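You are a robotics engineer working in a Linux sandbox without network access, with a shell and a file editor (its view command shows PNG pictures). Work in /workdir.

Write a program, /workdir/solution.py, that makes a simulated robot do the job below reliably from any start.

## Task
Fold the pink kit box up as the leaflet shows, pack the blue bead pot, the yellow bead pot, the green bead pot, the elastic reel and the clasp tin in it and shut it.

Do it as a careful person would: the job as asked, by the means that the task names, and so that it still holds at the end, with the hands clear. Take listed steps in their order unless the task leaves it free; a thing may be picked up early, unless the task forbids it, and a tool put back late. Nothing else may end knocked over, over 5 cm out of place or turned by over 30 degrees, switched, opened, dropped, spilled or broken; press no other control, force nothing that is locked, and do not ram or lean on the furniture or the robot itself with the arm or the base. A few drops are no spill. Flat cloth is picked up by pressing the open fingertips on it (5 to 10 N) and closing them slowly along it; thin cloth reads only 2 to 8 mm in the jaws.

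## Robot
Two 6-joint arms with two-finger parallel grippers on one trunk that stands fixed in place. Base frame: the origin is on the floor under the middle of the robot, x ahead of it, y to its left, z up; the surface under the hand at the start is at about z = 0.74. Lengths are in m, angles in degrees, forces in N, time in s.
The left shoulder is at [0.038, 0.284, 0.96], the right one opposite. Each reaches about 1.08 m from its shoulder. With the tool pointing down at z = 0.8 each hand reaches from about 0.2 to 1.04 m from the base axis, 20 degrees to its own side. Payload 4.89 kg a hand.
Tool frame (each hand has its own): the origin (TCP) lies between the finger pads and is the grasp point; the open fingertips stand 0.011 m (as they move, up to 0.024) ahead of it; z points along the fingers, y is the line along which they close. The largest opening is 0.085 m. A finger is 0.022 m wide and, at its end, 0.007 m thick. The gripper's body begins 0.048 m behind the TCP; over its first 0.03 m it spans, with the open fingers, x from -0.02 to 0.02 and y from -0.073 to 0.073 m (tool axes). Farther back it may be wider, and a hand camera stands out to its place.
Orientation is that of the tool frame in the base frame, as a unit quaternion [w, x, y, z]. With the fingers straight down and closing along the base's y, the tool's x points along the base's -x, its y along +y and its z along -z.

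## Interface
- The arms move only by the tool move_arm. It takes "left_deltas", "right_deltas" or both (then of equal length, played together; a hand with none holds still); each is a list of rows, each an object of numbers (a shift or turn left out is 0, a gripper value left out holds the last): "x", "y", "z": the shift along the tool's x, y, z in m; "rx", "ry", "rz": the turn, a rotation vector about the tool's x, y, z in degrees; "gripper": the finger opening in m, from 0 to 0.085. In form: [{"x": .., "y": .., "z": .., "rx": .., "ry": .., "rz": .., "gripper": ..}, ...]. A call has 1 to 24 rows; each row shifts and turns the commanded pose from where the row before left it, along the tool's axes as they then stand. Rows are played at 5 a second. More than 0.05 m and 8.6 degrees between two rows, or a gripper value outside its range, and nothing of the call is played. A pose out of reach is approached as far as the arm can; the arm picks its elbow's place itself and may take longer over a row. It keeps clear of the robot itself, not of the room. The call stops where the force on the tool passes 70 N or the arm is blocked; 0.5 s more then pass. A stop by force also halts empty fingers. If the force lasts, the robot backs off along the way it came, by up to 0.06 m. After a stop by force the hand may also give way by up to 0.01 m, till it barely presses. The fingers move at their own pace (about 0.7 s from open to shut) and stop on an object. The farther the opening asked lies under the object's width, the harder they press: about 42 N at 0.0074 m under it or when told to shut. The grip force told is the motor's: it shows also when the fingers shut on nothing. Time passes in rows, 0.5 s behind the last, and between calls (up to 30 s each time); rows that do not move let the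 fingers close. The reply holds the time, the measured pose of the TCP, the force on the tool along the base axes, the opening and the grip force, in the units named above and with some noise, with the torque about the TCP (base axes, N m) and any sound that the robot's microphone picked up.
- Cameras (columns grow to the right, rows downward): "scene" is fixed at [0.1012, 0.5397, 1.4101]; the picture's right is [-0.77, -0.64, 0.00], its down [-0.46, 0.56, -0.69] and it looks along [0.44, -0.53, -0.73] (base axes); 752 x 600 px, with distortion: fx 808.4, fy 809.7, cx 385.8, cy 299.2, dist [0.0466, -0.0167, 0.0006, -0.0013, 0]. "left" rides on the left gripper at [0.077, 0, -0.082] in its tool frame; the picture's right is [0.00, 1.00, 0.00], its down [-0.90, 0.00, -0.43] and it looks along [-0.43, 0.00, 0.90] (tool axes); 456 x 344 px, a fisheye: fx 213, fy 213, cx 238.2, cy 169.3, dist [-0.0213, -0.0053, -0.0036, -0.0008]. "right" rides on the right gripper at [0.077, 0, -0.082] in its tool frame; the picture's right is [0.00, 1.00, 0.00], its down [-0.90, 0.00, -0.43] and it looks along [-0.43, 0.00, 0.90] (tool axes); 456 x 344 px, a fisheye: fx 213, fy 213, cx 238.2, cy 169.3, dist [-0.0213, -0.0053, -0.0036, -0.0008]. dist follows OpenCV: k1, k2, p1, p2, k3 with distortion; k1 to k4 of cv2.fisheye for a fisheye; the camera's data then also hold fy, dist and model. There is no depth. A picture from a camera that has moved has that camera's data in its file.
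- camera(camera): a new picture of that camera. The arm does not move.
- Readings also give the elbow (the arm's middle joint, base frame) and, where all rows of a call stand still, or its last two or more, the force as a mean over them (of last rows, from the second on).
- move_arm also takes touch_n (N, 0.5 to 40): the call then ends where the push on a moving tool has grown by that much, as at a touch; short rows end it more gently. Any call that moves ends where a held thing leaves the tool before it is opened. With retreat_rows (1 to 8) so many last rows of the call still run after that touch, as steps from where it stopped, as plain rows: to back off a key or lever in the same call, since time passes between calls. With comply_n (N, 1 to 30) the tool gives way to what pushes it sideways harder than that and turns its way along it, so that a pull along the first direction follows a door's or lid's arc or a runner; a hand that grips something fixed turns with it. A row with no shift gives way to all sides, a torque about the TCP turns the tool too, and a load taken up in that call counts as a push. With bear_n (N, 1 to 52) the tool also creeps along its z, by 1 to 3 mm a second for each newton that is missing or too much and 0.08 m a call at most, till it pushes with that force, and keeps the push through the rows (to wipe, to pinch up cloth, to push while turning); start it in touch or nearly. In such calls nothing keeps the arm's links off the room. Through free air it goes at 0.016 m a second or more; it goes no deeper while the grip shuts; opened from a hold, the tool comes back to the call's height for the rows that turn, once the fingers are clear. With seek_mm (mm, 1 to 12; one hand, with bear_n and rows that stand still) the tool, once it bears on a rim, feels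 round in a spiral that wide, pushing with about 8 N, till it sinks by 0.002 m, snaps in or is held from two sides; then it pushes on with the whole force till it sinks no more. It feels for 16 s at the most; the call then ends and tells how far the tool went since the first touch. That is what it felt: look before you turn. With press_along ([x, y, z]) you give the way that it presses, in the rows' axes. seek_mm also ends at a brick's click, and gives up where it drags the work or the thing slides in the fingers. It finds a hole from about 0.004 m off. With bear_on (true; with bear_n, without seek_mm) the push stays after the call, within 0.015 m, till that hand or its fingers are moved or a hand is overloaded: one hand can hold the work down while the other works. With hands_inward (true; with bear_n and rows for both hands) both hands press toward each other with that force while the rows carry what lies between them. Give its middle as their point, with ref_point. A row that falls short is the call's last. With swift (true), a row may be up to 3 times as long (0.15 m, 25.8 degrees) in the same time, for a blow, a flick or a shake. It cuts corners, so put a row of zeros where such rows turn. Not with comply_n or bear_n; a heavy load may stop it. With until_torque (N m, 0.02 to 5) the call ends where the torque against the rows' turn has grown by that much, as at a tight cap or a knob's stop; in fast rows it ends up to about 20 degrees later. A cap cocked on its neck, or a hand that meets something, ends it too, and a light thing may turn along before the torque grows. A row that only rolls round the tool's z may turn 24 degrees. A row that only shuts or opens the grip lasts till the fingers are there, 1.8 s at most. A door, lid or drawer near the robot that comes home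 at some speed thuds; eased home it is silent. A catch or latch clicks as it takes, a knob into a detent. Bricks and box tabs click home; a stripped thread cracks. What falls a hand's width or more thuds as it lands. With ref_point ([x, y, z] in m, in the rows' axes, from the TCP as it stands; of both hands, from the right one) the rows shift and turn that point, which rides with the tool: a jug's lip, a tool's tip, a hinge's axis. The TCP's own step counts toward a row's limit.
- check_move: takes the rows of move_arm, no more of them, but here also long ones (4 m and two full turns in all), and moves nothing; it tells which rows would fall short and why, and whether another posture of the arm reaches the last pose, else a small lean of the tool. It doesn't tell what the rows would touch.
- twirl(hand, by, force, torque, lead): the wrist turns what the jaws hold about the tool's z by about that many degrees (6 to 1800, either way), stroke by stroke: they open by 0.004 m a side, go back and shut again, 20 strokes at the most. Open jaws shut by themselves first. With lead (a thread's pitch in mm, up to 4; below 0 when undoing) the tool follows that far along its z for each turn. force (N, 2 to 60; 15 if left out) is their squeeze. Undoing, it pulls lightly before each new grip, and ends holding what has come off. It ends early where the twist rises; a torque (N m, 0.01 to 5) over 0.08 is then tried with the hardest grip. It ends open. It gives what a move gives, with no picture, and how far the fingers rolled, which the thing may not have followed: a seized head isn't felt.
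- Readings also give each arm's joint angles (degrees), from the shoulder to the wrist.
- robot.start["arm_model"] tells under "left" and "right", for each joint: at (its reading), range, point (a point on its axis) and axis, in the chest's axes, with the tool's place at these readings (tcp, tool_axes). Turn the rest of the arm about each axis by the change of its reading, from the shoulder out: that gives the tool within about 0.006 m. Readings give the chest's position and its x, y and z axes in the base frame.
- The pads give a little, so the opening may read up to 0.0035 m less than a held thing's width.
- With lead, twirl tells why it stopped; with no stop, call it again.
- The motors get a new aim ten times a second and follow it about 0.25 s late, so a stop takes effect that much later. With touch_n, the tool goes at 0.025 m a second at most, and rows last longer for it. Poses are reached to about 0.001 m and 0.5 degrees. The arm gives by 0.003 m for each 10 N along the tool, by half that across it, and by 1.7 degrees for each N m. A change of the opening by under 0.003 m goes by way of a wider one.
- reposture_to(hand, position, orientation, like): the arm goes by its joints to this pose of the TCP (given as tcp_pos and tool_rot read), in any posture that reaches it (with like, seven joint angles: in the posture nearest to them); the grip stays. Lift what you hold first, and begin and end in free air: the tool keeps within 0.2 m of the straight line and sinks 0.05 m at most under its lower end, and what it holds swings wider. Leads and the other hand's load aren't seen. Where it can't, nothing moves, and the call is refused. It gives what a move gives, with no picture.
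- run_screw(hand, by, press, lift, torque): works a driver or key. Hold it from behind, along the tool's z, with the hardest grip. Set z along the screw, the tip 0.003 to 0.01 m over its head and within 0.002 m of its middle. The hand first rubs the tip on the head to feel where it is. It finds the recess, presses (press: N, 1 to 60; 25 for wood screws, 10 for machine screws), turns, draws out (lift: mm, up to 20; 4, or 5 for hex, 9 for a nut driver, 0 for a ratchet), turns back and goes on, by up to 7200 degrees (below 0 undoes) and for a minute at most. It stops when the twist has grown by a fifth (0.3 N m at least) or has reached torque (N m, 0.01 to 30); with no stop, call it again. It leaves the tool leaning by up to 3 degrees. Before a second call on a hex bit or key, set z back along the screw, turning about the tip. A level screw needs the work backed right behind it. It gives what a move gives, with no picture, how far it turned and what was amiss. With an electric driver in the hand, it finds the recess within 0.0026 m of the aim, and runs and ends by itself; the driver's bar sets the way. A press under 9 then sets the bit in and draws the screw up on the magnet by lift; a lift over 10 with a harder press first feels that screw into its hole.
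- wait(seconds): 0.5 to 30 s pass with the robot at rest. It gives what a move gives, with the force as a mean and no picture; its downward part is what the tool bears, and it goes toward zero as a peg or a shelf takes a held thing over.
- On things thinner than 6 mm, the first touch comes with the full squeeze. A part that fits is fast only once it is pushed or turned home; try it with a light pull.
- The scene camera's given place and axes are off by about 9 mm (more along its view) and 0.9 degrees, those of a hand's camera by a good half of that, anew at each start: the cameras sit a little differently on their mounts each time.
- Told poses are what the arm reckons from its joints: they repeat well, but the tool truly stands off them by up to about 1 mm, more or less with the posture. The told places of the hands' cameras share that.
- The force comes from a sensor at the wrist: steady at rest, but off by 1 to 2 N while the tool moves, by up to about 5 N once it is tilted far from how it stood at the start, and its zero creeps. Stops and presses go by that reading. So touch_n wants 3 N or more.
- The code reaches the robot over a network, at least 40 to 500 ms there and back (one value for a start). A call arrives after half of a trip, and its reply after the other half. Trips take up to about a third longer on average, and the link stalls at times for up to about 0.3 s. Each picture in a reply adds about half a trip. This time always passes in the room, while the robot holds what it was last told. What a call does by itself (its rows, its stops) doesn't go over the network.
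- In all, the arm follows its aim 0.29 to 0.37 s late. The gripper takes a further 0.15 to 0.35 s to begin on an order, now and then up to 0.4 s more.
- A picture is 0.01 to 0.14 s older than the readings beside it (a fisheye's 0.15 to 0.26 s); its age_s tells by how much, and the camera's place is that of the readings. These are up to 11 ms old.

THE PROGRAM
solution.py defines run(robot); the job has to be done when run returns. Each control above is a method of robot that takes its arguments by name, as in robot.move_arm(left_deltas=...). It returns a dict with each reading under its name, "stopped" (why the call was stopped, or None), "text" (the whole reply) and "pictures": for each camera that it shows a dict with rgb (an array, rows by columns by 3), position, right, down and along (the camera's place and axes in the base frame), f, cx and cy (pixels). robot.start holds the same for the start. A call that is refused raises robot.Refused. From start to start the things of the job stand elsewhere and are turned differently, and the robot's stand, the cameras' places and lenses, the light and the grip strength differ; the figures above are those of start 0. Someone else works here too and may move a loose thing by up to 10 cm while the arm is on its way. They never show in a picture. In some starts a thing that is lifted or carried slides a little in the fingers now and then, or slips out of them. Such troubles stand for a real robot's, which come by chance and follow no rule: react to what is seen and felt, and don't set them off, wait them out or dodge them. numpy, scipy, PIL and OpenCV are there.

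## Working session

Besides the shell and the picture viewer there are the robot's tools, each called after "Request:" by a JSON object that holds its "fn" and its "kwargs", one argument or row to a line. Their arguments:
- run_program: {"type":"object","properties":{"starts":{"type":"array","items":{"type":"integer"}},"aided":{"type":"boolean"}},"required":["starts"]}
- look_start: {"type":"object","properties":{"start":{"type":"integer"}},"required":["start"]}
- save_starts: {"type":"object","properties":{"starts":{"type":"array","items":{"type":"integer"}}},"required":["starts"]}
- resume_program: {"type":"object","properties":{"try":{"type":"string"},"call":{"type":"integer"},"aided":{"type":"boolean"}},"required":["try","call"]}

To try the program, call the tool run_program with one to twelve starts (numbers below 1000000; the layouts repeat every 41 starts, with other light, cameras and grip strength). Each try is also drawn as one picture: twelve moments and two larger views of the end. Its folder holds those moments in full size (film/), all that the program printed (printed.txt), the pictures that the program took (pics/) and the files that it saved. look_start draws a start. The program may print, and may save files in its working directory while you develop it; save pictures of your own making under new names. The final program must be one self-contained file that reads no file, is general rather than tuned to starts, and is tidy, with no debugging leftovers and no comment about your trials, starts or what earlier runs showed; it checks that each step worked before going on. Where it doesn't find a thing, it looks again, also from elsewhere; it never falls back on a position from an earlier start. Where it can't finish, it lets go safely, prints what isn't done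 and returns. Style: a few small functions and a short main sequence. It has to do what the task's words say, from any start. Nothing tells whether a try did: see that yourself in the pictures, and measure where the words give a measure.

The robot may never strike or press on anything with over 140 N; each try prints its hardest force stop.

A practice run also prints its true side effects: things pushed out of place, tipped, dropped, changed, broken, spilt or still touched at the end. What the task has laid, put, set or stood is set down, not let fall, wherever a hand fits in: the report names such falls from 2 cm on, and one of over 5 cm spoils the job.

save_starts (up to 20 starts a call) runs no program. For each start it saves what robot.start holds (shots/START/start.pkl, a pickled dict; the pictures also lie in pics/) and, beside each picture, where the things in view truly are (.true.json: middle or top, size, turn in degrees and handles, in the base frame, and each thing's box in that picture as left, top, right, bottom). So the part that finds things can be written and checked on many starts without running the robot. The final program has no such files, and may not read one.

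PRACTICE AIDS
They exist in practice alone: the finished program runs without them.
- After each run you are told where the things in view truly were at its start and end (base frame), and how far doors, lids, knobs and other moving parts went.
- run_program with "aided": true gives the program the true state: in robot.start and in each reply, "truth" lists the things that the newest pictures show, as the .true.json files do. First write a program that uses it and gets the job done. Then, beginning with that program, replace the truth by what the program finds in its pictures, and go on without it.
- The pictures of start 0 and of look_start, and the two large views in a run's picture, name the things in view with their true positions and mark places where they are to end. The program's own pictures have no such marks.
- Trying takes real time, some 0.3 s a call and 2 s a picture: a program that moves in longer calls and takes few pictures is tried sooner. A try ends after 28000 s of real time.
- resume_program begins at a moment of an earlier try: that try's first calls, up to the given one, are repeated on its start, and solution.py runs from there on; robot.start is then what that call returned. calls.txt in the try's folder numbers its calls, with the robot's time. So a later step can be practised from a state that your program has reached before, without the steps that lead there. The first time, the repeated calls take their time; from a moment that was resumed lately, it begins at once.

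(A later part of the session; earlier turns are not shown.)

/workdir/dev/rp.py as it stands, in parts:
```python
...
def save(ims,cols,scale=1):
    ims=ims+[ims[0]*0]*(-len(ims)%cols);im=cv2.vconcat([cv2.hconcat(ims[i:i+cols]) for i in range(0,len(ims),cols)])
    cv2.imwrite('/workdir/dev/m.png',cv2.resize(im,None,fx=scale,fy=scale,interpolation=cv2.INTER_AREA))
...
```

Request:
{"fn": "run_program", "kwargs": {
  "starts": [207,210,211,216,217,218,219,222,223,225,226,227]
}}

```text
start 207: the program ran to its end; ended at 791 s after 323 calls; force stops 0; side effects: none; picture: runs/078_start207/film.png
truly, at the start (base frame, m): pink kit box middle [0.345, 0.126, 0.741], turned 166.0 degrees; bead pot middle [0.549, 0.278, 0.748], turned 173.0 degrees; pink kit box inside top [0.345, 0.124, 0.743], turned 166.0 degrees; bead pot middle [0.533, 0.117, 0.748], turned -114.0 degrees; bead pot middle [0.537, 0.192, 0.748], turned 152.0 degrees; elastic reel middle [0.506, -0.02, 0.748], turned 63.0 degrees; clasp tin middle [0.533, -0.16, 0.748], turned 171.0 degrees; orange t-shirt middle [0.437, 0.474, 0.77], its own corners (two of the hem, then the upper outer ends) [[0.455, 0.466, 0.745], [0.421, 0.525, 0.745], [0.399, 0.561, 0.749], [0.503, 0.401, 0.745]], the middle of its top edge [0.437, 0.589, 0.745], 24% lying open; pink kit box left back ear middle [0.417, -0.002, 0.741], turned to 0.0 degrees (shut 90.0, open 0.0); grey basket middle [0.43, 0.49, 0.76], turned -90.0 degrees; leaflet middle [0.727, 0.118, 0.873], turned -93.0 degrees; pink kit box left lid wing middle [0.381, -0.102, 0.741], turned to 0.0 degrees (shut 90.0, open 0.0); pink kit box left side middle [0.444, 0.1, 0.741], turned to -0.0 degrees (shut 90.0, open 0.0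); pink kit box inner wall middle [0.386, 0.284, 0.741], turned to 0.0 degrees (shut 90.0, open 0.0); pink kit box wall top middle [0.379, 0.257, 0.741], turned to -0.0 degrees (shut 90.0, open 0.0); pink kit box left front ear middle [0.47, 0.205, 0.741], turned to -0.0 degrees (shut 90.0, open 0.0)
truly, at the end (base frame, m): pink kit box inside top [0.386, 0.044, 0.743], turned -180.0 degrees; orange t-shirt middle [0.437, 0.474, 0.77], its own corners (two of the hem, then the upper outer ends) [[0.455, 0.466, 0.745], [0.421, 0.525, 0.745], [0.399, 0.561, 0.749], [0.503, 0.401, 0.745]], the middle of its top edge [0.437, 0.589, 0.745], 24% lying open; grey basket middle [0.43, 0.49, 0.76], turned -90.0 degrees; pink kit box wall top middle [0.386, 0.124, 0.792], turned to 82.6 degrees (shut 90.0, open 0.0); pink kit box front wall middle [0.386, 0.128, 0.767], turned to 89.5 degrees (shut 90.0, open 0.0); pink kit box inner wall middle [0.386, 0.121, 0.768], turned to 96.5 degrees (shut 90.0, open 0.0); pink kit box lid flap middle [0.386, 0.116, 0.77], turned to 86.9 degrees (shut 90.0, open 0.0); pink kit box right front ear middle [0.339, 0.124, 0.767], turned to 89.6 degrees (shut 90.0, open 0.0)
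truly, parts that move: pink kit box left back ear turns from 90 (shut) to 0 (open) degrees: 0 at the start, -29.1 to 168.9 on the way, 89.9 at the end; pink kit box left lid wing turns from 90 (shut) to 0 (open) degrees: 0 at the start, 0 to 153.9 on the way, 92 at the end; pink kit box left side turns from 90 (shut) to 0 (open) degrees: -0 at the start, -0 to 147 on the way, 89.7 at the end; pink kit box inner wall turns from 90 (shut) to 0 (open) degrees: 0 at the start, 0 to 100 on the way, 96.5 at the end; pink kit box wall top turns from 90 (shut) to 0 (open) degrees: -0 at the start, -0 to 97.3 on the way, 82.6 at the end; pink kit box left front ear turns from 90 (shut) to 0 (open) degrees: -0 at the start, -29.1 to 168.6 on the way, 89.6 at the end; pink kit box front wall turns from 90 (shut) to 0 (open) degrees: -0 at the start, -0.1 to 90.5 on the way, 89.5 at the end; pink kit box lid turns from 90 (shut) to 0 (open) degrees: 0 at the start, -0.2 to 92.8 on the way, 92.8 at the end
The box is packed and shut.

start 210: the program ran to its end; ended at 717 s after 321 calls; force stops 0; side effects: none; picture: runs/078_start210/film.png
truly, at the start (base frame, m): pink kit box middle [0.329, 0.001, 0.741], turned -178.0 degrees; bead pot middle [0.538, 0.217, 0.748], turned -121.0 degrees; pink kit box inside top [0.329, -0.001, 0.743], turned -178.0 degrees; bead pot middle [0.54, 0.302, 0.748], turned 74.0 degrees; bead pot middle [0.548, -0.155, 0.748], turned 107.0 degrees; elastic reel middle [0.553, 0.075, 0.748], turned -115.0 degrees; clasp tin middle [0.521, -0.085, 0.748], turned -1.0 degrees; pink kit box left lid wing middle [0.427, -0.208, 0.741], turned to 0.0 degrees (shut 90.0, open 0.0); pink kit box left back ear middle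 [0.433, -0.102, 0.741], turned to 0.0 degrees (shut 90.0, open 0.0); pink kit box lid middle [0.335, -0.207, 0.741], turned to -0.0 degrees (shut 90.0, open 0.0); pink kit box lid flap middle [0.338, -0.304, 0.741], turned to -0.0 degrees (shut 90.0, open 0.0); pink kit box back wall middle [0.332, -0.106, 0.741], turned to -0.0 degrees (shut 90.0, open 0.0); pink kit box left side middle [0.43, 0.004, 0.741], turned to -0.0 degrees (shut 90.0, open 0.0); leaflet middle [0.738, 0.024, 0.873], turned -85.0 degrees; pink kit box right lid wing middle [0.244, -0.213, 0.741], turned to 0.0 degrees (shut 90.0, open 0.0); pink kit box right back ear middle [0.231, -0.109, 0.741], turned to 0.0 degrees (shut 90.0, open 0.0)
truly, at the end (base frame, m): pink kit box inside top [0.4, 0.048, 0.743], turned 178.0 degrees; orange t-shirt middle [0.437, 0.474, 0.77], its own corners (two of the hem, then the upper outer ends) [[0.455, 0.466, 0.745], [0.421, 0.525, 0.745], [0.399, 0.561, 0.749], [0.503, 0.401, 0.745]], the middle of its top edge [0.437, 0.589, 0.745], 24% lying open; grey basket middle [0.43, 0.49, 0.76], turned -90.0 degrees; pink kit box wall top middle [0.403, 0.128, 0.792], turned to 81.9 degrees (shut 90.0, open 0.0); pink kit box front wall middle [0.403, 0.132, 0.767], turned to 89.5 degrees (shut 90.0, open 0.0); pink kit box right front ear middle [0.356, 0.13, 0.767], turned to 89.6 degrees (shut 90.0, open 0.0); pink kit box inner wall middle [0.403, 0.124, 0.768], turned to 97.2 degrees (shut 90.0, open 0.0); pink kit box lid flap middle [0.403, 0.12, 0.769], turned to 86.6 degrees (shut 90.0, open 0.0)
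truly, parts that move: pink kit box left lid wing turns from 90 (shut) to 0 (open) degrees: 0 at the start, 0 to 151 on the way, 90.2 at the end; pink kit box left back ear turns from 90 (shut) to 0 (open) degrees: 0 at the start, -28.4 to 165.6 on the way, 89.4 at the end; pink kit box lid turns from 90 (shut) to 0 (open) degrees: -0 at the start, -1.2 to 93.1 on the way, 93.1 at the end; pink kit box lid flap turns from 90 (shut) to 0 (open) degrees: -0 at the start, -0 to 142.1 on the way, 86.6 at the end; pink kit box back wall turns from 90 (shut) to 0 (open) degrees: -0 at the start, -0.2 to 36.9 on the way, 36.9 at the end; pink kit box left side turns from 90 (shut) to 0 (open) degrees: -0 at the start, -0 to 146.9 on the way, 89.7 at the end; pink kit box right lid wing turns from 90 (shut) to 0 (open) degrees: 0 at the start, 0 to 147.7 on the way, 88.1 at the end; pink kit box right back ear turns from 90 (shut) to 0 (open) degrees: 0 at the start, -33.6 to 170.8 on the way, 88.4 at the end
elastic reel packed: the elastic reel has slipped out
clasp tin packed: the clasp tin first had to be drawn into the open
The box is packed and shut.

start 211: the program ran to its end; ended at 726 s after 320 calls; force stops 0; side effects: none; picture: runs/078_start211/film.png
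truly, at the start (base frame, m): pink kit box middle [0.572, 0.063, 0.741], turned 115.0 degrees; bead pot middle [0.853, 0.102, 0.748], turned -132.0 degrees; pink kit box inside top [0.57, 0.063, 0.743], turned 115.0 degrees; bead pot middle [0.833, 0.003, 0.748], turned 112.0 degrees; bead pot middle [0.674, -0.076, 0.748], turned -137.0 degrees; elastic reel middle [0.745, -0.131, 0.748], turned -18.0 degrees; clasp tin middle [0.609, -0.199, 0.748], turned 115.0 degrees; leaflet middle [0.818, -0.278, 0.873], turned -133.0 degrees; pink kit box right side middle [0.529, 0.156, 0.741], turned to -0.0 degrees (shut 90.0, open 0.0); pink kit box right front ear middle [0.627, 0.2, 0.741], turned to -0.0 degrees (shut 90.0, open 0.0); pink kit box right back ear middle [0.433, 0.111, 0.741], turned to 0.0 degrees (shut 90.0, open 0.0); pink kit box front wall middle [0.669, 0.108, 0.741], turned to -0.0 degrees (shut 90.0, open 0.0); pink kit box back wall middle [0.475, 0.019, 0.741], turned to -0.0 degrees (shut 90.0, open 0.0); pink kit box wall top middle [0.695, 0.12, 0.741], turned to -0.0 degrees (shut 90.0, open 0.0); pink kit box inner wall middle [0.72, 0.131, 0.741], turned to -0.0 degrees (shut 90.0, open 0.0); pink kit box left side middle [0.614, -0.029, 0.741], turned to -0.0 degrees (shut 90.0, open 0.0)
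truly, at the end (base frame, m): pink kit box middle [0.631, 0.094, 0.741], turned 123.0 degrees; pink kit box right side middle [0.589, 0.158, 0.767], turned to 89.6 degrees (shut 90.0, open 0.0); pink kit box right lid wing middle [0.588, 0.151, 0.771], turned to 90.5 degrees (shut 90.0, open 0.0)
truly, parts that move: pink kit box right side turns from 90 (shut) to 0 (open) degrees: -0 at the start, -0 to 146.7 on the way, 89.6 at the end; pink kit box right front ear turns from 90 (shut) to 0 (open) degrees: -0 at the start, -27.9 to 170.6 on the way, 89.6 at the end; pink kit box right back ear turns from 90 (shut) to 0 (open) degrees: 0 at the start, -27.9 to 169.5 on the way, 88.3 at the end; pink kit box front wall turns from 90 (shut) to 0 (open) degrees: -0 at the start, -0.1 to 90.5 on the way, 89.5 at the end; pink kit box back wall turns from 90 (shut) to 0 (open) degrees: -0 at the start, -0.1 to 30.9 on the way, 30.9 at the end; pink kit box wall top turns from 90 (shut) to 0 (open) degrees: -0 at the start, -0 to 96.8 on the way, 80.9 at the end; pink kit box inner wall turns from 90 (shut) to 0 (open) degrees: -0 at the start, -0 to 108.8 on the way, 98.2 at the end; pink kit box left side turns from 90 (shut) to 0 (open) degrees: -0 at the start, -0 to 149.6 on the way, 89.8 at the end
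yellow bead pot packed: the fingers missed the yellow bead pot
The box is packed and shut.

start 216: the program ran to its end; ended at 781 s after 318 calls; force stops 0; side effects: none; picture: runs/078_start216/film.png
truly, at the start (base frame, m): pink kit box middle [0.482, -0.079, 0.741], turned 149.0 degrees; bead pot middle [0.582, 0.177, 0.748], turned -48.0 degrees; pink kit box inside top [0.482, -0.081, 0.743], turned 149.0 degrees; bead pot middle [0.688, 0.03, 0.748], turned 24.0 degrees; bead pot middle [0.692, -0.04, 0.748], turned -90.0 degrees; elastic reel middle [0.685, -0.095, 0.748], turned -85.0 degrees; clasp tin middle [0.675, -0.165, 0.748], turned -116.0 degrees; pink kit box left back ear middle [0.516, -0.222, 0.741], turned to 0.0 degrees (shut 90.0, open 0.0); pink kit box left side middle [0.57, -0.131, 0.741], turned to -0.0 degrees (shut 90.0, open 0.0); pink kit box back wall middle [0.428, -0.171, 0.741], turned to -0.0 degrees (shut 90.0, open 0.0); pink kit box left lid wing middle [0.453, -0.308, 0.741], turned to 0.0 degrees (shut 90.0, open 0.0); pink kit box lid middle [0.376, -0.259, 0.741], turned to -0.0 degrees (shut 90.0, open 0.0); orange t-shirt middle [0.587, 0.374, 0.77], its own corners (two of the hem, then the upper outer ends) [[0.605, 0.366, 0.745], [0.571, 0.425, 0.745], [0.549, 0.461, 0.749], [0.653, 0.301, 0.745]], the middle of its top edge [0.587, 0.489, 0.745], 24% lying open; pink kit box left front ear middle [0.624, -0.038, 0.741], turned to -0.0 degrees (shut 90.0, open 0.0); pink kit box right back ear middle [0.341, -0.119, 0.741], turned to 0.0 degrees (shut 90.0, open 0.0); pink kit box front wall middle [0.537, 0.013, 0.741], turned to -0.0 degrees (shut 90.0, open 0.0)
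truly, at the end (base frame, m): orange t-shirt middle [0.587, 0.374, 0.77], its own corners (two of the hem, then the upper outer ends) [[0.605, 0.366, 0.745], [0.571, 0.425, 0.745], [0.549, 0.461, 0.749], [0.653, 0.301, 0.745]], the middle of its top edge [0.587, 0.489, 0.745], 24% lying open; grey basket middle [0.58, 0.39, 0.76], turned -90.0 degrees; pink kit box back wall middle [0.528, -0.136, 0.767], turned to 87.5 degrees (shut 90.0, open 0.0)
truly, parts that move: pink kit box left back ear turns from 90 (shut) to 0 (open) degrees: 0 at the start, -42.5 to 168 on the way, 89.4 at the end; pink kit box left side turns from 90 (shut) to 0 (open) degrees: -0 at the start, -0 to 150.2 on the way, 89.9 at the end; pink kit box back wall turns from 90 (shut) to 0 (open) degrees: -0 at the start, -0.2 to 87.5 on the way, 87.5 at the end; pink kit box left lid wing turns from 90 (shut) to 0 (open) degrees: 0 at the start, 0 to 152.5 on the way, 91.2 at the end; pink kit box lid turns from 90 (shut) to 0 (open) degrees: -0 at the start, -0 to 92.6 on the way, 92.6 at the end; pink kit box left front ear turns from 90 (shut) to 0 (open) degrees: -0 at the start, -42.6 to 167.6 on the way, 89.6 at the end; pink kit box right back ear turns from 90 (shut) to 0 (open) degrees: 0 at the start, -48.4 to 170.3 on the way, 89.5 at the end; pink kit box front wall turns from 90 (shut) to 0 (open) degrees: -0 at the start, -0.1 to 90.6 on the way, 89.5 at the end
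The box is packed and shut.

start 217: the program ran to its end; ended at 688 s after 308 calls; force stops 0; side effects: none; picture: runs/078_start217/film.png
truly, at the start (base frame, m): pink kit box middle [0.408, 0.1, 0.741], turned 174.0 degrees; bead pot middle [0.606, 0.156, 0.748], turned -164.0 degrees; pink kit box inside top [0.408, 0.098, 0.743], turned 174.0 degrees; bead pot middle [0.633, 0.248, 0.748], turned 96.0 degrees; bead pot middle [0.555, -0.112, 0.748], turned -70.0 degrees; elastic reel middle [0.601, 0.052, 0.748], turned 165.0 degrees; clasp tin middle [0.657, -0.215, 0.748], turned 25.0 degrees; orange t-shirt middle [0.487, 0.424, 0.77], its own corners (two of the hem, then the upper outer ends) [[0.505, 0.416, 0.745], [0.471, 0.475, 0.745], [0.449, 0.511, 0.749], [0.553, 0.351, 0.745]], the middle of its top edge [0.487, 0.539, 0.745], 24% lying open; pink kit box inner wall middle [0.426, 0.262, 0.741], turned to 0.0 degrees (shut 90.0, open 0.0); grey basket middle [0.48, 0.44, 0.76], turned -90.0 degrees; pink kit box wall top middle [0.423, 0.234, 0.741], turned to -0.0 degrees (shut 90.0, open 0.0); pink kit box left front ear middle [0.521, 0.196, 0.741], turned to -0.0 degrees (shut 90.0, open 0.0); pink kit box front wall middle [0.42, 0.206, 0.741], turned to -0.0 degrees (shut 90.0, open 0.0); pink kit box left lid wing middle [0.477, -0.12, 0.741], turned to 0.0 degrees (shut 90.0, open 0.0); pink kit box left back ear middle [0.498, -0.017, 0.741], turned to 0.0 degrees (shut 90.0, open 0.0); pink kit box right front ear middle [0.319, 0.217, 0.741], turned to -0.0 degrees (shut 90.0, open 0.0)
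truly, at the end (base frame, m): pink kit box inside top [0.406, 0.047, 0.743], turned 177.0 degrees; orange t-shirt middle [0.487, 0.424, 0.77], its own corners (two of the hem, then the upper outer ends) [[0.505, 0.416, 0.745], [0.471, 0.475, 0.745], [0.449, 0.511, 0.749], [0.553, 0.351, 0.745]], the middle of its top edge [0.487, 0.539, 0.745], 24% lying open; grey basket middle [0.48, 0.44, 0.76], turned -90.0 degrees; pink kit box wall top middle [0.411, 0.127, 0.792], turned to 81.9 degrees (shut 90.0, open 0.0); pink kit box front wall middle [0.411, 0.13, 0.767], turned to 89.5 degrees (shut 90.0, open 0.0); pink kit box inner wall middle [0.411, 0.123, 0.768], turned to 97.2 degrees (shut 90.0, open 0.0); pink kit box lid flap middle [0.411, 0.119, 0.769], turned to 86.6 degrees (shut 90.0, open 0.0)
truly, parts that move: pink kit box inner wall turns from 90 (shut) to 0 (open) degrees: 0 at the start, 0 to 100.2 on the way, 97.2 at the end; pink kit box wall top turns from 90 (shut) to 0 (open) degrees: -0 at the start, -0 to 97 on the way, 81.9 at the end; pink kit box left front ear turns from 90 (shut) to 0 (open) degrees: -0 at the start, -27.9 to 168.6 on the way, 89.6 at the end; pink kit box front wall turns from 90 (shut) to 0 (open) degrees: -0 at the start, -0.2 to 90.5 on the way, 89.5 at the end; pink kit box left lid wing turns from 90 (shut) to 0 (open) degrees: 0 at the start, 0 to 155.3 on the way, 92.9 at the end; pink kit box left back ear turns from 90 (shut) to 0 (open) degrees: 0 at the start, -27.9 to 170 on the way, 89.4 at the end; pink kit box right front ear turns from 90 (shut) to 0 (open) degrees: -0 at the start, -41.6 to 168.2 on the way, 89.6 at the end; pink kit box lid turns from 90 (shut) to 0 (open) degrees: 0 at the start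, -1.3 to 93.1 on the way, 93.1 at the end
The box is packed and shut.

start 218: the program ran to its end; ended at 888 s after 390 calls; force stops 0; side effects: none; picture: runs/078_start218/film.png
truly, at the start (base frame, m): pink kit box middle [0.337, 0.038, 0.741], turned 171.0 degrees; bead pot middle [0.458, 0.224, 0.748], turned 77.0 degrees; pink kit box inside top [0.336, 0.036, 0.743], turned 171.0 degrees; bead pot middle [0.48, -0.135, 0.748], turned -24.0 degrees; bead pot middle [0.554, 0.067, 0.748], turned 147.0 degrees; elastic reel middle [0.557, -0.056, 0.748], turned -85.0 degrees; clasp tin middle [0.512, -0.25, 0.748], turned -170.0 degrees; leaflet middle [0.703, 0.077, 0.873], turned -91.0 degrees; pink kit box left front ear middle [0.454, 0.128, 0.741], turned to -0.0 degrees (shut 90.0, open 0.0); orange t-shirt middle [0.437, 0.424, 0.77], its own corners (two of the hem, then the upper outer ends) [[0.455, 0.416, 0.745], [0.421, 0.475, 0.745], [0.399, 0.511, 0.749], [0.503, 0.351, 0.745]], the middle of its top edge [0.437, 0.539, 0.745], 24% lying open; pink kit box inner wall middle [0.362, 0.199, 0.741], turned to 0.0 degrees (shut 90.0, open 0.0); pink kit box left side middle [0.437, 0.022, 0.741], turned to -0.0 degrees (shut 90.0, open 0.0); pink kit box wall top middle [0.358, 0.171, 0.741], turned to -0.0 degrees (shut 90.0, open 0.0); pink kit box left lid wing middle [0.394, -0.186, 0.741], turned to 0.0 degrees (shut 90.0, open 0.0); pink kit box front wall middle [0.354, 0.143, 0.741], turned to -0.0 degrees (shut 90.0, open 0.0); grey basket middle [0.43, 0.44, 0.76], turned -90.0 degrees
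truly, at the end (base frame, m): pink kit box inside top [0.395, 0.107, 0.743], turned 177.0 degrees; orange t-shirt middle [0.437, 0.424, 0.77], its own corners (two of the hem, then the upper outer ends) [[0.455, 0.416, 0.745], [0.421, 0.475, 0.745], [0.399, 0.511, 0.749], [0.503, 0.351, 0.745]], the middle of its top edge [0.437, 0.539, 0.745], 24% lying open; grey basket middle [0.43, 0.44, 0.76], turned -90.0 degrees; pink kit box wall top middle [0.4, 0.188, 0.792], turned to 82.6 degrees (shut 90.0, open 0.0); pink kit box front wall middle [0.4, 0.191, 0.767], turned to 89.5 degrees (shut 90.0, open 0.0); pink kit box lid flap middle [0.399, 0.179, 0.773], turned to 87.8 degrees (shut 90.0, open 0.0); pink kit box inner wall middle [0.399, 0.184, 0.768], turned to 96.5 degrees (shut 90.0, open 0.0); pink kit box lid middle [0.395, 0.102, 0.793], turned to 91.7 degrees (shut 90.0, open 0.0); pink kit box right lid wing middle [0.323, 0.11, 0.773], turned to 91.2 degrees (shut 90.0, open 0.0); pink kit box right side middle [0.319, 0.114, 0.767], turned to 89.7 degrees (shut 90.0, open 0.0); pink kit box left side middle [0.472, 0.105, 0.767], turned to 89.7 degrees (shut 90.0, open 0.0)
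truly, parts that move: pink kit box left front ear turns from 90 (shut) to 0 (open) degrees: -0 at the start, -40.6 to 167.1 on the way, 89.6 at the end; pink kit box inner wall turns from 90 (shut) to 0 (open) degrees: 0 at the start, 0 to 101.1 on the way, 96.5 at the end; pink kit box left side turns from 90 (shut) to 0 (open) degrees: -0 at the start, -0 to 149.7 on the way, 89.7 at the end; pink kit box wall top turns from 90 (shut) to 0 (open) degrees: -0 at the start, -0 to 97.6 on the way, 82.6 at the end; pink kit box left lid wing turns from 90 (shut) to 0 (open) degrees: 0 at the start, 0 to 154 on the way, 92.1 at the end; pink kit box front wall turns from 90 (shut) to 0 (open) degrees: -0 at the start, -0.2 to 90.6 on the way, 89.5 at the end; pink kit box lid turns from 90 (shut) to 0 (open) degrees: 0 at the start, -0.2 to 91.7 on the way, 91.7 at the end; pink kit box lid flap turns from 90 (shut) to 0 (open) degrees: 0 at the start, 0 to 148.2 on the way, 87.8 at the end
left back ear in: stopped in row 5 (right hand): the force on the tool changed by as much as was asked; the commanded pose now lies on the row's line, as far along as the tool got
left back ear in: stopped in row 5 (right hand): the force on the tool changed by as much as was asked; the commanded pose now lies on the row's line, as far along as the tool got
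left back ear in: stopped in row 5 (right hand): the force on the tool changed by as much as was asked; the commanded pose now lies on the row's line, as far along as the tool got
left back ear in: stopped in row 5 (right hand): the force on the tool changed by as much as was asked; the commanded pose now lies on the row's line, as far along as the tool got
left wing in: stopped in row 5 (right hand): the force on the tool changed by as much as was asked; the commanded pose now lies on the row's line, as far along as the tool got
lid shut: the box does not look as it should
The box is packed and shut.

start 219: the program ran to its end; ended at 805 s after 335 calls; force stops 0; side effects: none; picture: runs/078_start219/film.png
truly, at the start (base frame, m): pink kit box middle [0.449, 0.029, 0.741], turned 152.0 degrees; bead pot middle [0.707, 0.161, 0.748], turned -154.0 degrees; pink kit box inside top [0.448, 0.028, 0.743], turned 152.0 degrees; bead pot middle [0.659, -0.005, 0.748], turned 53.0 degrees; bead pot middle [0.623, 0.192, 0.748], turned -134.0 degrees; elastic reel middle [0.643, 0.09, 0.748], turned -162.0 degrees; clasp tin middle [0.655, -0.183, 0.748], turned -75.0 degrees; pink kit box left back ear middle [0.488, -0.113, 0.741], turned to 0.0 degrees (shut 90.0, open 0.0); pink kit box left lid wing middle [0.43, -0.2, 0.741], turned to 0.0 degrees (shut 90.0, open 0.0); orange t-shirt middle [0.537, 0.374, 0.77], its own corners (two of the hem, then the upper outer ends) [[0.555, 0.367, 0.745], [0.521, 0.425, 0.745], [0.499, 0.461, 0.749], [0.603, 0.301, 0.745]], the middle of its top edge [0.537, 0.489, 0.745], 24% lying open; pink kit box left side middle [0.538, -0.019, 0.741], turned to -0.0 degrees (shut 90.0, open 0.0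); grey basket middle [0.53, 0.39, 0.76], turned -90.0 degrees; leaflet middle [0.841, -0.092, 0.873], turned -91.0 degrees; pink kit box back wall middle [0.398, -0.065, 0.741], turned to -0.0 degrees (shut 90.0, open 0.0); pink kit box lid middle [0.351, -0.155, 0.741], turned to -0.0 degrees (shut 90.0, open 0.0); pink kit box inner wall middle [0.526, 0.173, 0.741], turned to 0.0 degrees (shut 90.0, open 0.0)
truly, at the end (base frame, m): pink kit box middle [0.49, -0.009, 0.741], turned 168.0 degrees; orange t-shirt middle [0.537, 0.374, 0.77], its own corners (two of the hem, then the upper outer ends) [[0.555, 0.367, 0.745], [0.521, 0.425, 0.745], [0.499, 0.461, 0.749], [0.603, 0.301, 0.745]], the middle of its top edge [0.537, 0.489, 0.745], 24% lying open; grey basket middle [0.53, 0.39, 0.76], turned -90.0 degrees; pink kit box back wall middle [0.472, -0.089, 0.767], turned to 87.4 degrees (shut 90.0, open 0.0)
truly, parts that move: pink kit box left back ear turns from 90 (shut) to 0 (open) degrees: 0 at the start, -27.9 to 166 on the way, 89.4 at the end; pink kit box left lid wing turns from 90 (shut) to 0 (open) degrees: 0 at the start, 0 to 153.5 on the way, 91.8 at the end; pink kit box left side turns from 90 (shut) to 0 (open) degrees: -0 at the start, -0 to 146.6 on the way, 89.6 at the end; pink kit box back wall turns from 90 (shut) to 0 (open) degrees: -0 at the start, -0.2 to 87.4 on the way, 87.4 at the end; pink kit box lid turns from 90 (shut) to 0 (open) degrees: -0 at the start, -1 to 91.9 on the way, 91.9 at the end; pink kit box inner wall turns from 90 (shut) to 0 (open) degrees: 0 at the start, 0 to 100.2 on the way, 97.4 at the end; pink kit box wall top turns from 90 (shut) to 0 (open) degrees: -0 at the start, -0 to 96.4 on the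 way, 81.7 at the end; pink kit box front wall turns from 90 (shut) to 0 (open) degrees: -0 at the start, -0.2 to 90.5 on the way, 89.5 at the end
inner wall rolled over: stopped in row 6 (left hand): the held thing left the tool; the commanded pose is now the measured one
green bead pot packed: the fingers missed the green bead pot
The box is packed and shut.

start 222: the program ran to its end; ended at 825 s after 285 calls; force stops 0; side effects: none; picture: runs/078_start222/film.png
truly, at the start (base frame, m): pink kit box middle [0.396, 0.088, 0.741], turned -175.0 degrees; bead pot middle [0.6, 0.238, 0.748], turned -57.0 degrees; pink kit box inside top [0.396, 0.087, 0.743], turned -175.0 degrees; bead pot middle [0.492, 0.298, 0.748], turned 101.0 degrees; bead pot middle [0.594, 0.046, 0.748], turned -47.0 degrees; elastic reel middle [0.592, -0.02, 0.748], turned -90.0 degrees; clasp tin middle [0.585, -0.101, 0.748], turned -64.0 degrees; orange t-shirt middle [0.487, 0.474, 0.77], its own corners (two of the hem, then the upper outer ends) [[0.505, 0.466, 0.745], [0.471, 0.525, 0.745], [0.449, 0.561, 0.749], [0.553, 0.401, 0.745]], the middle of its top edge [0.487, 0.589, 0.745], 24% lying open; grey basket middle [0.48, 0.49, 0.76], turned -90.0 degrees; pink kit box left lid wing middle [0.504, -0.115, 0.741], turned to 0.0 degrees (shut 90.0, open 0.0); pink kit box left front ear middle [0.489, 0.204, 0.741], turned to -0.0 degrees (shut 90.0, open 0.0); pink kit box left back ear middle [0.505, -0.01, 0.741], turned to 0.0 degrees (shut 90.0, open 0.0); pink kit box inner wall middle [0.383, 0.251, 0.741], turned to 0.0 degrees (shut 90.0, open 0.0); pink kit box lid middle [0.412, -0.119, 0.741], turned to 0.0 degrees (shut 90.0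, open 0.0); pink kit box wall top middle [0.385, 0.223, 0.741], turned to -0.0 degrees (shut 90.0, open 0.0); pink kit box lid flap middle [0.42, -0.216, 0.741], turned to 0.0 degrees (shut 90.0, open 0.0)
truly, at the end (base frame, m): pink kit box middle [0.396, 0.058, 0.741], turned -172.0 degrees; orange t-shirt middle [0.487, 0.474, 0.77], its own corners (two of the hem, then the upper outer ends) [[0.505, 0.466, 0.745], [0.471, 0.525, 0.745], [0.449, 0.561, 0.749], [0.553, 0.401, 0.745]], the middle of its top edge [0.487, 0.589, 0.745], 24% lying open; grey basket middle [0.48, 0.49, 0.76], turned -90.0 degrees; pink kit box wall top middle [0.385, 0.135, 0.792], turned to 81.1 degrees (shut 90.0, open 0.0); pink kit box front wall middle [0.384, 0.139, 0.767], turned to 89.5 degrees (shut 90.0, open 0.0); pink kit box lid flap middle [0.386, 0.127, 0.773], turned to 87.8 degrees (shut 90.0, open 0.0); pink kit box inner wall middle [0.385, 0.132, 0.768], turned to 97.9 degrees (shut 90.0, open 0.0)
truly, parts that move: pink kit box left lid wing turns from 90 (shut) to 0 (open) degrees: 0 at the start, 0 to 149 on the way, 89 at the end; pink kit box left front ear turns from 90 (shut) to 0 (open) degrees: -0 at the start, -27.9 to 167.5 on the way, 89.6 at the end; pink kit box left back ear turns from 90 (shut) to 0 (open) degrees: 0 at the start, -27.9 to 165.7 on the way, 89.4 at the end; pink kit box inner wall turns from 90 (shut) to 0 (open) degrees: 0 at the start, 0 to 100.2 on the way, 97.9 at the end; pink kit box lid turns from 90 (shut) to 0 (open) degrees: 0 at the start, -1.1 to 91.8 on the way, 91.7 at the end; pink kit box wall top turns from 90 (shut) to 0 (open) degrees: -0 at the start, -0 to 97.1 on the way, 81.1 at the end; pink kit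 box lid flap turns from 90 (shut) to 0 (open) degrees: 0 at the start, 0 to 144.6 on the way, 87.8 at the end; pink kit box front wall turns from 90 (shut) to 0 (open) degrees: -0 at the start, -0.1 to 90.5 on the way, 89.5 at the end
The box is packed and shut.

start 223: the program ran to its end; ended at 779 s after 309 calls; force stops 0; side effects: none; picture: runs/078_start223/film.png
truly, at the start (base frame, m): pink kit box middle [0.342, -0.01, 0.741], turned -173.0 degrees; bead pot middle [0.525, -0.236, 0.748], turned -165.0 degrees; pink kit box inside top [0.342, -0.011, 0.743], turned -173.0 degrees; bead pot middle [0.532, 0.145, 0.748], turned 112.0 degrees; bead pot middle [0.527, -0.065, 0.748], turned 3.0 degrees; elastic reel middle [0.531, 0.03, 0.748], turned -44.0 degrees; clasp tin middle [0.574, -0.308, 0.748], turned 70.0 degrees; leaflet middle [0.725, -0.033, 0.873], turned -80.0 degrees; orange t-shirt middle [0.437, 0.374, 0.77], its own corners (two of the hem, then the upper outer ends) [[0.455, 0.366, 0.745], [0.421, 0.425, 0.745], [0.399, 0.461, 0.749], [0.503, 0.301, 0.745]], the middle of its top edge [0.437, 0.489, 0.745], 24% lying open; pink kit box left front ear middle [0.429, 0.109, 0.741], turned to -0.0 degrees (shut 90.0, open 0.0); grey basket middle [0.43, 0.39, 0.76], turned -90.0 degrees; pink kit box left side middle [0.443, 0.003, 0.741], turned to -0.0 degrees (shut 90.0, open 0.0); pink kit box inner wall middle [0.322, 0.152, 0.741], turned to 0.0 degrees (shut 90.0, open 0.0); pink kit box wall top middle [0.325, 0.124, 0.741], turned to -0.0 degrees (shut 90.0, open 0.0); pink kit box front wall middle [0.329, 0.096, 0.741], turned to -0.0 degrees (shut 90.0, open 0.0); pink kit box left lid wing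 middle [0.458, -0.209, 0.741], turned to 0.0 degrees (shut 90.0, open 0.0)
truly, at the end (base frame, m): pink kit box inside top [0.399, 0.061, 0.743], turned 178.0 degrees; orange t-shirt middle [0.437, 0.374, 0.77], its own corners (two of the hem, then the upper outer ends) [[0.455, 0.366, 0.745], [0.421, 0.425, 0.745], [0.399, 0.461, 0.749], [0.503, 0.301, 0.745]], the middle of its top edge [0.437, 0.489, 0.745], 24% lying open; grey basket middle [0.43, 0.39, 0.76], turned -90.0 degrees; pink kit box wall top middle [0.402, 0.142, 0.792], turned to 81.7 degrees (shut 90.0, open 0.0); pink kit box front wall middle [0.402, 0.145, 0.767], turned to 89.5 degrees (shut 90.0, open 0.0); pink kit box inner wall middle [0.401, 0.138, 0.768], turned to 97.4 degrees (shut 90.0, open 0.0); pink kit box lid flap middle [0.401, 0.133, 0.77], turned to 86.7 degrees (shut 90.0, open 0.0)
truly, parts that move: pink kit box left front ear turns from 90 (shut) to 0 (open) degrees: -0 at the start, -36.2 to 171.8 on the way, 89.6 at the end; pink kit box left side turns from 90 (shut) to 0 (open) degrees: -0 at the start, -0 to 148.6 on the way, 89.7 at the end; pink kit box inner wall turns from 90 (shut) to 0 (open) degrees: 0 at the start, 0 to 100.9 on the way, 97.4 at the end; pink kit box wall top turns from 90 (shut) to 0 (open) degrees: -0 at the start, -0 to 97.1 on the way, 81.7 at the end; pink kit box front wall turns from 90 (shut) to 0 (open) degrees: -0 at the start, -0.1 to 90.5 on the way, 89.5 at the end; pink kit box left lid wing turns from 90 (shut) to 0 (open) degrees: 0 at the start, 0 to 153.4 on the way, 91.7 at the end; pink kit box lid turns from 90 (shut) to 0 (open) degrees: 0 at the start, 0 to 93 on the way, 93 at the end; pink kit box lid flap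 turns from 90 (shut) to 0 (open) degrees: 0 at the start, 0 to 145.2 on the way, 86.7 at the end
yellow bead pot packed: the fingers missed the yellow bead pot
The box is packed and shut.

start 225: the program ran to its end; ended at 753 s after 315 calls; force stops 0; side effects: none; picture: runs/078_start225/film.png
truly, at the start (base frame, m): pink kit box middle [0.374, -0.128, 0.741], turned 157.0 degrees; bead pot middle [0.583, 0.01, 0.748], turned -156.0 degrees; pink kit box inside top [0.373, -0.13, 0.743], turned 157.0 degrees; bead pot middle [0.67, 0.179, 0.748], turned 4.0 degrees; bead pot middle [0.522, 0.073, 0.748], turned -93.0 degrees; elastic reel middle [0.588, -0.11, 0.748], turned -115.0 degrees; clasp tin middle [0.596, -0.256, 0.748], turned 135.0 degrees; pink kit box left back ear middle [0.427, -0.265, 0.741], turned to 0.0 degrees (shut 90.0, open 0.0); pink kit box left side middle [0.468, -0.167, 0.741], turned to -0.0 degrees (shut 90.0, open 0.0); pink kit box left front ear middle [0.509, -0.068, 0.741], turned to -0.0 degrees (shut 90.0, open 0.0); orange t-shirt middle [0.487, 0.324, 0.77], its own corners (two of the hem, then the upper outer ends) [[0.505, 0.316, 0.745], [0.471, 0.375, 0.745], [0.449, 0.411, 0.749], [0.553, 0.251, 0.745]], the middle of its top edge [0.487, 0.439, 0.745], 24% lying open; pink kit box left lid wing middle [0.377, -0.358, 0.741], turned to 0.0 degrees (shut 90.0, open 0.0); leaflet middle [0.781, -0.103, 0.873], turned -90.0 degrees; pink kit box back wall middle [0.333, -0.227, 0.741], turned to -0.0 degrees (shut 90.0, open 0.0); grey basket middle [0.48, 0.34, 0.76], turned -90.0 degrees; pink kit box lid middle [0.294, -0.32, 0.741], turned to -0.0 degrees (shut 90.0, open 0.0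)
truly, at the end (base frame, m): pink kit box inside top [0.389, 0.064, 0.743], turned 178.0 degrees; orange t-shirt middle [0.487, 0.324, 0.77], its own corners (two of the hem, then the upper outer ends) [[0.505, 0.316, 0.745], [0.471, 0.375, 0.745], [0.449, 0.411, 0.749], [0.553, 0.251, 0.745]], the middle of its top edge [0.487, 0.439, 0.745], 24% lying open; grey basket middle [0.48, 0.34, 0.76], turned -90.0 degrees; pink kit box wall top middle [0.391, 0.145, 0.792], turned to 82.5 degrees (shut 90.0, open 0.0); pink kit box front wall middle [0.391, 0.148, 0.767], turned to 89.5 degrees (shut 90.0, open 0.0); pink kit box inner wall middle [0.391, 0.141, 0.768], turned to 96.6 degrees (shut 90.0, open 0.0); pink kit box lid flap middle [0.391, 0.136, 0.77], turned to 86.9 degrees (shut 90.0, open 0.0)
truly, parts that move: pink kit box left back ear turns from 90 (shut) to 0 (open) degrees: 0 at the start, -28 to 168 on the way, 89.4 at the end; pink kit box left side turns from 90 (shut) to 0 (open) degrees: -0 at the start, -0 to 146.8 on the way, 89.7 at the end; pink kit box left front ear turns from 90 (shut) to 0 (open) degrees: -0 at the start, -28.1 to 169 on the way, 89.6 at the end; pink kit box left lid wing turns from 90 (shut) to 0 (open) degrees: 0 at the start, 0 to 156.5 on the way, 93.7 at the end; pink kit box back wall turns from 90 (shut) to 0 (open) degrees: -0 at the start, -0.2 to 37.3 on the way, 37.3 at the end; pink kit box lid turns from 90 (shut) to 0 (open) degrees: -0 at the start, -1.2 to 92.8 on the way, 92.8 at the end; pink kit box inner wall turns from 90 (shut) to 0 (open) degrees: -0 at the start, -0 to 99.4 on the way, 96.6 at the end; pink kit box wall top turns from 90 (shut) to 0 (open) degrees: -0 at the start, -0 to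 97.1 on the way, 82.5 at the end
The box is packed and shut.

start 226: the program ran to its end; ended at 702 s after 306 calls; force stops 0; side effects: none; picture: runs/078_start226/film.png
truly, at the start (base frame, m): pink kit box middle [0.419, 0.199, 0.741], turned 156.0 degrees; bead pot middle [0.591, 0.299, 0.748], turned -67.0 degrees; pink kit box inside top [0.419, 0.198, 0.743], turned 156.0 degrees; bead pot middle [0.603, 0.146, 0.748], turned 123.0 degrees; bead pot middle [0.688, -0.118, 0.748], turned -16.0 degrees; elastic reel middle [0.595, 0.061, 0.748], turned -142.0 degrees; clasp tin middle [0.499, -0.111, 0.748], turned -156.0 degrees; pink kit box left lid wing middle [0.415, -0.031, 0.741], turned to 0.0 degrees (shut 90.0, open 0.0); pink kit box left back ear middle [0.468, 0.061, 0.741], turned to 0.0 degrees (shut 90.0, open 0.0); pink kit box lid middle [0.333, 0.01, 0.741], turned to 0.0 degrees (shut 90.0, open 0.0); pink kit box left side middle [0.512, 0.157, 0.741], turned to -0.0 degrees (shut 90.0, open 0.0); orange t-shirt middle [0.487, 0.524, 0.77], its own corners (two of the hem, then the upper outer ends) [[0.505, 0.516, 0.745], [0.471, 0.575, 0.745], [0.449, 0.611, 0.749], [0.553, 0.451, 0.745]], the middle of its top edge [0.487, 0.639, 0.745], 24% lying open; pink kit box lid flap middle [0.293, -0.079, 0.741], turned to 0.0 degrees (shut 90.0, open 0.0); pink kit box back wall middle [0.375, 0.102, 0.741], turned to -0.0 degrees (shut 90.0, open 0.0); leaflet middle [0.764, 0.186, 0.873], turned -95.0 degrees; grey basket middle [0.48, 0.54, 0.76], turned -90.0 degrees
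truly, at the end (base frame, m): pink kit box middle [0.438, 0.221, 0.741], turned 166.0 degrees; pink kit box wall top middle [0.456, 0.297, 0.792], turned to 82.7 degrees (shut 90.0, open 0.0); orange t-shirt middle [0.487, 0.524, 0.77], its own corners (two of the hem, then the upper outer ends) [[0.505, 0.516, 0.745], [0.471, 0.575, 0.745], [0.449, 0.611, 0.749], [0.553, 0.451, 0.745]], the middle of its top edge [0.487, 0.639, 0.745], 24% lying open; pink kit box lid flap middle [0.454, 0.289, 0.771], turned to 87.3 degrees (shut 90.0, open 0.0); pink kit box front wall middle [0.457, 0.3, 0.767], turned to 89.5 degrees (shut 90.0, open 0.0); pink kit box inner wall middle [0.455, 0.293, 0.768], turned to 96.4 degrees (shut 90.0, open 0.0); pink kit box lid middle [0.436, 0.214, 0.792], turned to 92.4 degrees (shut 90.0, open 0.0); grey basket middle [0.48, 0.54, 0.76], turned -90.0 degrees; pink kit box right lid wing middle [0.367, 0.234, 0.772], turned to 91.3 degrees (shut 90.0, open 0.0); pink kit box right side middle [0.363, 0.239, 0.767], turned to 89.7 degrees (shut 90.0, open 0.0); pink kit box left side middle [0.512, 0.202, 0.767], turned to 89.7 degrees (shut 90.0, open 0.0); pink kit box back wall middle [0.418, 0.14, 0.767], turned to 87.5 degrees (shut 90.0, open 0.0)
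truly, parts that move: pink kit box left lid wing turns from 90 (shut) to 0 (open) degrees: 0 at the start, 0 to 153.4 on the way, 91.7 at the end; pink kit box left back ear turns from 90 (shut) to 0 (open) degrees: 0 at the start, -29 to 170.6 on the way, 89.4 at the end; pink kit box lid turns from 90 (shut) to 0 (open) degrees: 0 at the start, 0 to 92.4 on the way, 92.4 at the end; pink kit box left side turns from 90 (shut) to 0 (open) degrees: -0 at the start, -0 to 147 on the way, 89.7 at the end; pink kit box lid flap turns from 90 (shut) to 0 (open) degrees: 0 at the start, 0 to 143.8 on the way, 87.3 at the end; pink kit box back wall turns from 90 (shut) to 0 (open) degrees: -0 at the start, -0.2 to 87.5 on the way, 87.5 at the end; pink kit box inner wall turns from 90 (shut) to 0 (open) degrees: 0 at the start, 0 to 99.4 on the way, 96.4 at the end; pink kit box wall top turns from 90 (shut) to 0 (open) degrees: -0 at the start, -0 to 97.3 on the way, 82.7 at the end
The box is packed and shut.

start 227: the program ran to its end; ended at 657 s after 286 calls; force stops 0; side effects: none; picture: runs/078_start227/film.png
truly, at the start (base frame, m): pink kit box middle [0.368, -0.004, 0.741], turned -178.0 degrees; bead pot middle [0.528, 0.299, 0.748], turned -36.0 degrees; pink kit box inside top [0.368, -0.006, 0.743], turned -178.0 degrees; bead pot middle [0.491, 0.185, 0.748], turned -160.0 degrees; bead pot middle [0.569, 0.203, 0.748], turned 179.0 degrees; elastic reel middle [0.556, 0.07, 0.748], turned 133.0 degrees; clasp tin middle [0.586, -0.14, 0.748], turned 82.0 degrees; pink kit box left back ear middle [0.474, -0.107, 0.741], turned to 0.0 degrees (shut 90.0, open 0.0); pink kit box left side middle [0.47, -0.001, 0.741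], turned to -0.0 degrees (shut 90.0, open 0.0); pink kit box left lid wing middle [0.467, -0.212, 0.741], turned to 0.0 degrees (shut 90.0, open 0.0); pink kit box back wall middle [0.372, -0.111, 0.741], turned to -0.0 degrees (shut 90.0, open 0.0); pink kit box lid middle [0.376, -0.212, 0.741], turned to -0.0 degrees (shut 90.0, open 0.0); leaflet middle [0.728, 0.132, 0.873], turned -86.0 degrees; pink kit box left front ear middle [0.466, 0.107, 0.741], turned to -0.0 degrees (shut 90.0, open 0.0); orange t-shirt middle [0.437, 0.474, 0.77], its own corners (two of the hem, then the upper outer ends) [[0.455, 0.466, 0.745], [0.421, 0.525, 0.745], [0.399, 0.561, 0.749], [0.503, 0.401, 0.745]], the middle of its top edge [0.437, 0.589, 0.745], 24% lying open; pink kit box lid flap middle [0.379, -0.309, 0.741], turned to -0.0 degrees (shut 90.0, open 0.0)
truly, at the end (base frame, m): orange t-shirt middle [0.437, 0.474, 0.77], its own corners (two of the hem, then the upper outer ends) [[0.455, 0.466, 0.745], [0.421, 0.525, 0.745], [0.399, 0.561, 0.749], [0.503, 0.401, 0.745]], the middle of its top edge [0.437, 0.589, 0.745], 24% lying open; grey basket middle [0.43, 0.49, 0.76], turned -90.0 degrees; pink kit box wall top middle [0.418, 0.118, 0.792], turned to 81.7 degrees (shut 90.0, open 0.0); pink kit box front wall middle [0.418, 0.121, 0.767], turned to 89.5 degrees (shut 90.0, open 0.0); pink kit box lid flap middle [0.418, 0.109, 0.773], turned to 87.8 degrees (shut 90.0, open 0.0); pink kit box inner wall middle [0.418, 0.114, 0.768], turned to 97.4 degrees (shut 90.0, open 0.0)
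truly, parts that move: pink kit box left back ear turns from 90 (shut) to 0 (open) degrees: 0 at the start, -27.9 to 167.1 on the way, 89.4 at the end; pink kit box left side turns from 90 (shut) to 0 (open) degrees: -0 at the start, -0 to 146.8 on the way, 89.6 at the end; pink kit box left lid wing turns from 90 (shut) to 0 (open) degrees: 0 at the start, 0 to 151.2 on the way, 90.3 at the end; pink kit box back wall turns from 90 (shut) to 0 (open) degrees: -0 at the start, -0.2 to 36.9 on the way, 36.9 at the end; pink kit box lid turns from 90 (shut) to 0 (open) degrees: -0 at the start, -1.4 to 91.7 on the way, 91.7 at the end; pink kit box left front ear turns from 90 (shut) to 0 (open) degrees: -0 at the start, -27.9 to 168 on the way, 89.6 at the end; pink kit box lid flap turns from 90 (shut) to 0 (open) degrees: -0 at the start, -0 to 146.4 on the way, 87.8 at the end; pink kit box inner wall turns from 90 (shut) to 0 (open) degrees: -0 at the start, -0 to 104.1 on the way, 97.4 at the end
The box is packed and shut.
```

View /workdir/runs/078_start218/film.png

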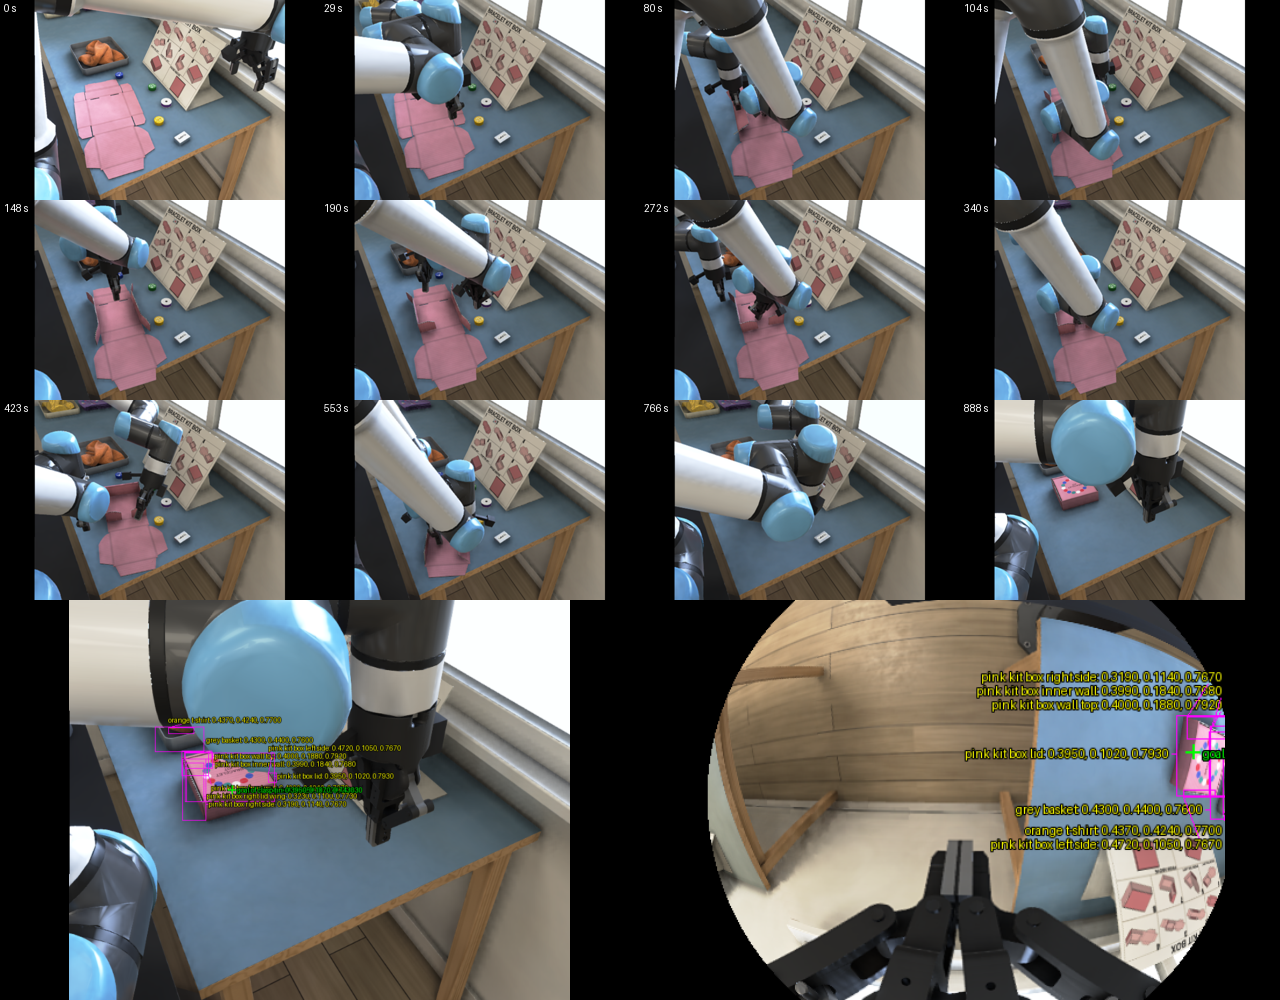

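```bash
cd /workdir; sed -n 1,3p runs/078_start218/calls.txt | cut -c1-200; grep -n -i "stopped" runs/078_start218/calls.txt | cut -c1-200; ls runs/078_start218/pics | grep png | tr '\n' ' ' | cut -c1-1500
```

```text
1 0.2 s camera
2 0.5 s camera
3 5.3 s move_arm
000_left.png 000_right.png 000_scene.png 001_left.png 002_right.png 005_left.png 006_right.png 009_left.png 010_right.png 012_left.png 013_right.png 016_left.png 017_right.png 020_left.png 026_left.png 027_right.png 030_left.png 031_right.png 046_left.png 048_right.png 051_left.png 052_right.png 067_left.png 068_right.png 071_right.png 077_left.png 078_right.png 080_left.png 081_right.png 089_left.png 090_right.png 092_left.png 093_right.png 098_left.png 099_right.png 101_left.png 102_right.png 107_left.png 108_right.png 111_left.png 112_right.png 116_left.png 117_right.png 120_left.png 121_right.png 125_left.png 126_right.png 129_left.png 134_left.png 135_right.png 138_left.png 139_right.png 146_left.png 147_right.png 150_left.png 151_right.png 159_left.png 160_right.png 164_left.png 165_right.png 173_left.png 174_right.png 177_left.png 183_left.png 184_right.png 186_left.png 187_right.png 198_left.png 199_right.png 202_left.png 203_right.png 217_left.png 224_left.png 225_right.png 227_left.png 228_right.png 241_left.png 242_right.png 245_left.png 246_right.png 251_left.png 252_right.png 254_left.png 261_left.png 262_right.png 266_left.png 267_right.png 279_left.png 280_right.png 282_left.png 289_left.png 290_right.png 293_left.png 294_right.png 304_left.png 305_right.png 308_left.png 309_right.png 318_left.png 319_right.png 323_left.png 324_right.png 333_left.png 334_right.png 338_left.png 345_left.png 350_left.png 352_left.png 360_left.png 365_left.png 367_left.png 369_lef
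```

```bash
cd /workdir && python3 - <<'EOF'
from PIL import Image
R='runs/078_start218/pics/'
n=['093_right','102_right','112_right','121_right','139_right','246_right']
im=Image.new('RGB',(456*3,344*2))
for i,k in enumerate(n): im.paste(Image.open(R+k+'.png'),(456*(i%3),344*(i//3)))
im.save('/tmp/m.png')
EOF
sed -n '88,140p' runs/078_start218/calls.txt | tr '\n' ';'
```

```text
88 203.1 s camera;89 203.5 s camera;90 206.4 s move_arm;91 208.4 s move_arm;92 210.7 s move_arm;93 210.9 s camera;94 211.2 s camera;95 216.1 s move_arm;96 216.3 s camera;97 216.7 s camera;98 219.6 s move_arm;99 221.6 s move_arm;100 223.9 s move_arm;101 224.1 s camera;102 224.5 s camera;103 229.1 s move_arm;104 229.3 s camera;105 232.0 s move_arm;106 233.8 s move_arm;107 236.0 s move_arm;108 237.7 s move_arm;109 237.9 s camera;110 238.2 s camera;111 243.1 s move_arm;112 243.3 s camera;113 243.6 s camera;114 246.4 s move_arm;115 248.2 s move_arm;116 250.5 s move_arm;117 254.5 s move_arm;118 257.9 s move_arm;119 258.3 s camera;120 258.6 s camera;121 261.8 s move_arm;122 264.8 s move_arm;123 265.0 s camera;124 265.4 s camera;125 268.3 s move_arm;126 270.1 s move_arm;127 272.3 s move_arm;128 276.6 s move_arm;129 280.6 s move_arm;130 285.3 s move_arm;131 285.6 s camera;132 285.9 s camera;133 289.9 s move_arm;134 293.9 s move_arm;135 294.1 s camera;136 294.5 s camera;137 297.3 s move_arm;138 299.1 s move_arm;139 301.4 s move_arm;140 306.3 s move_arm;
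```

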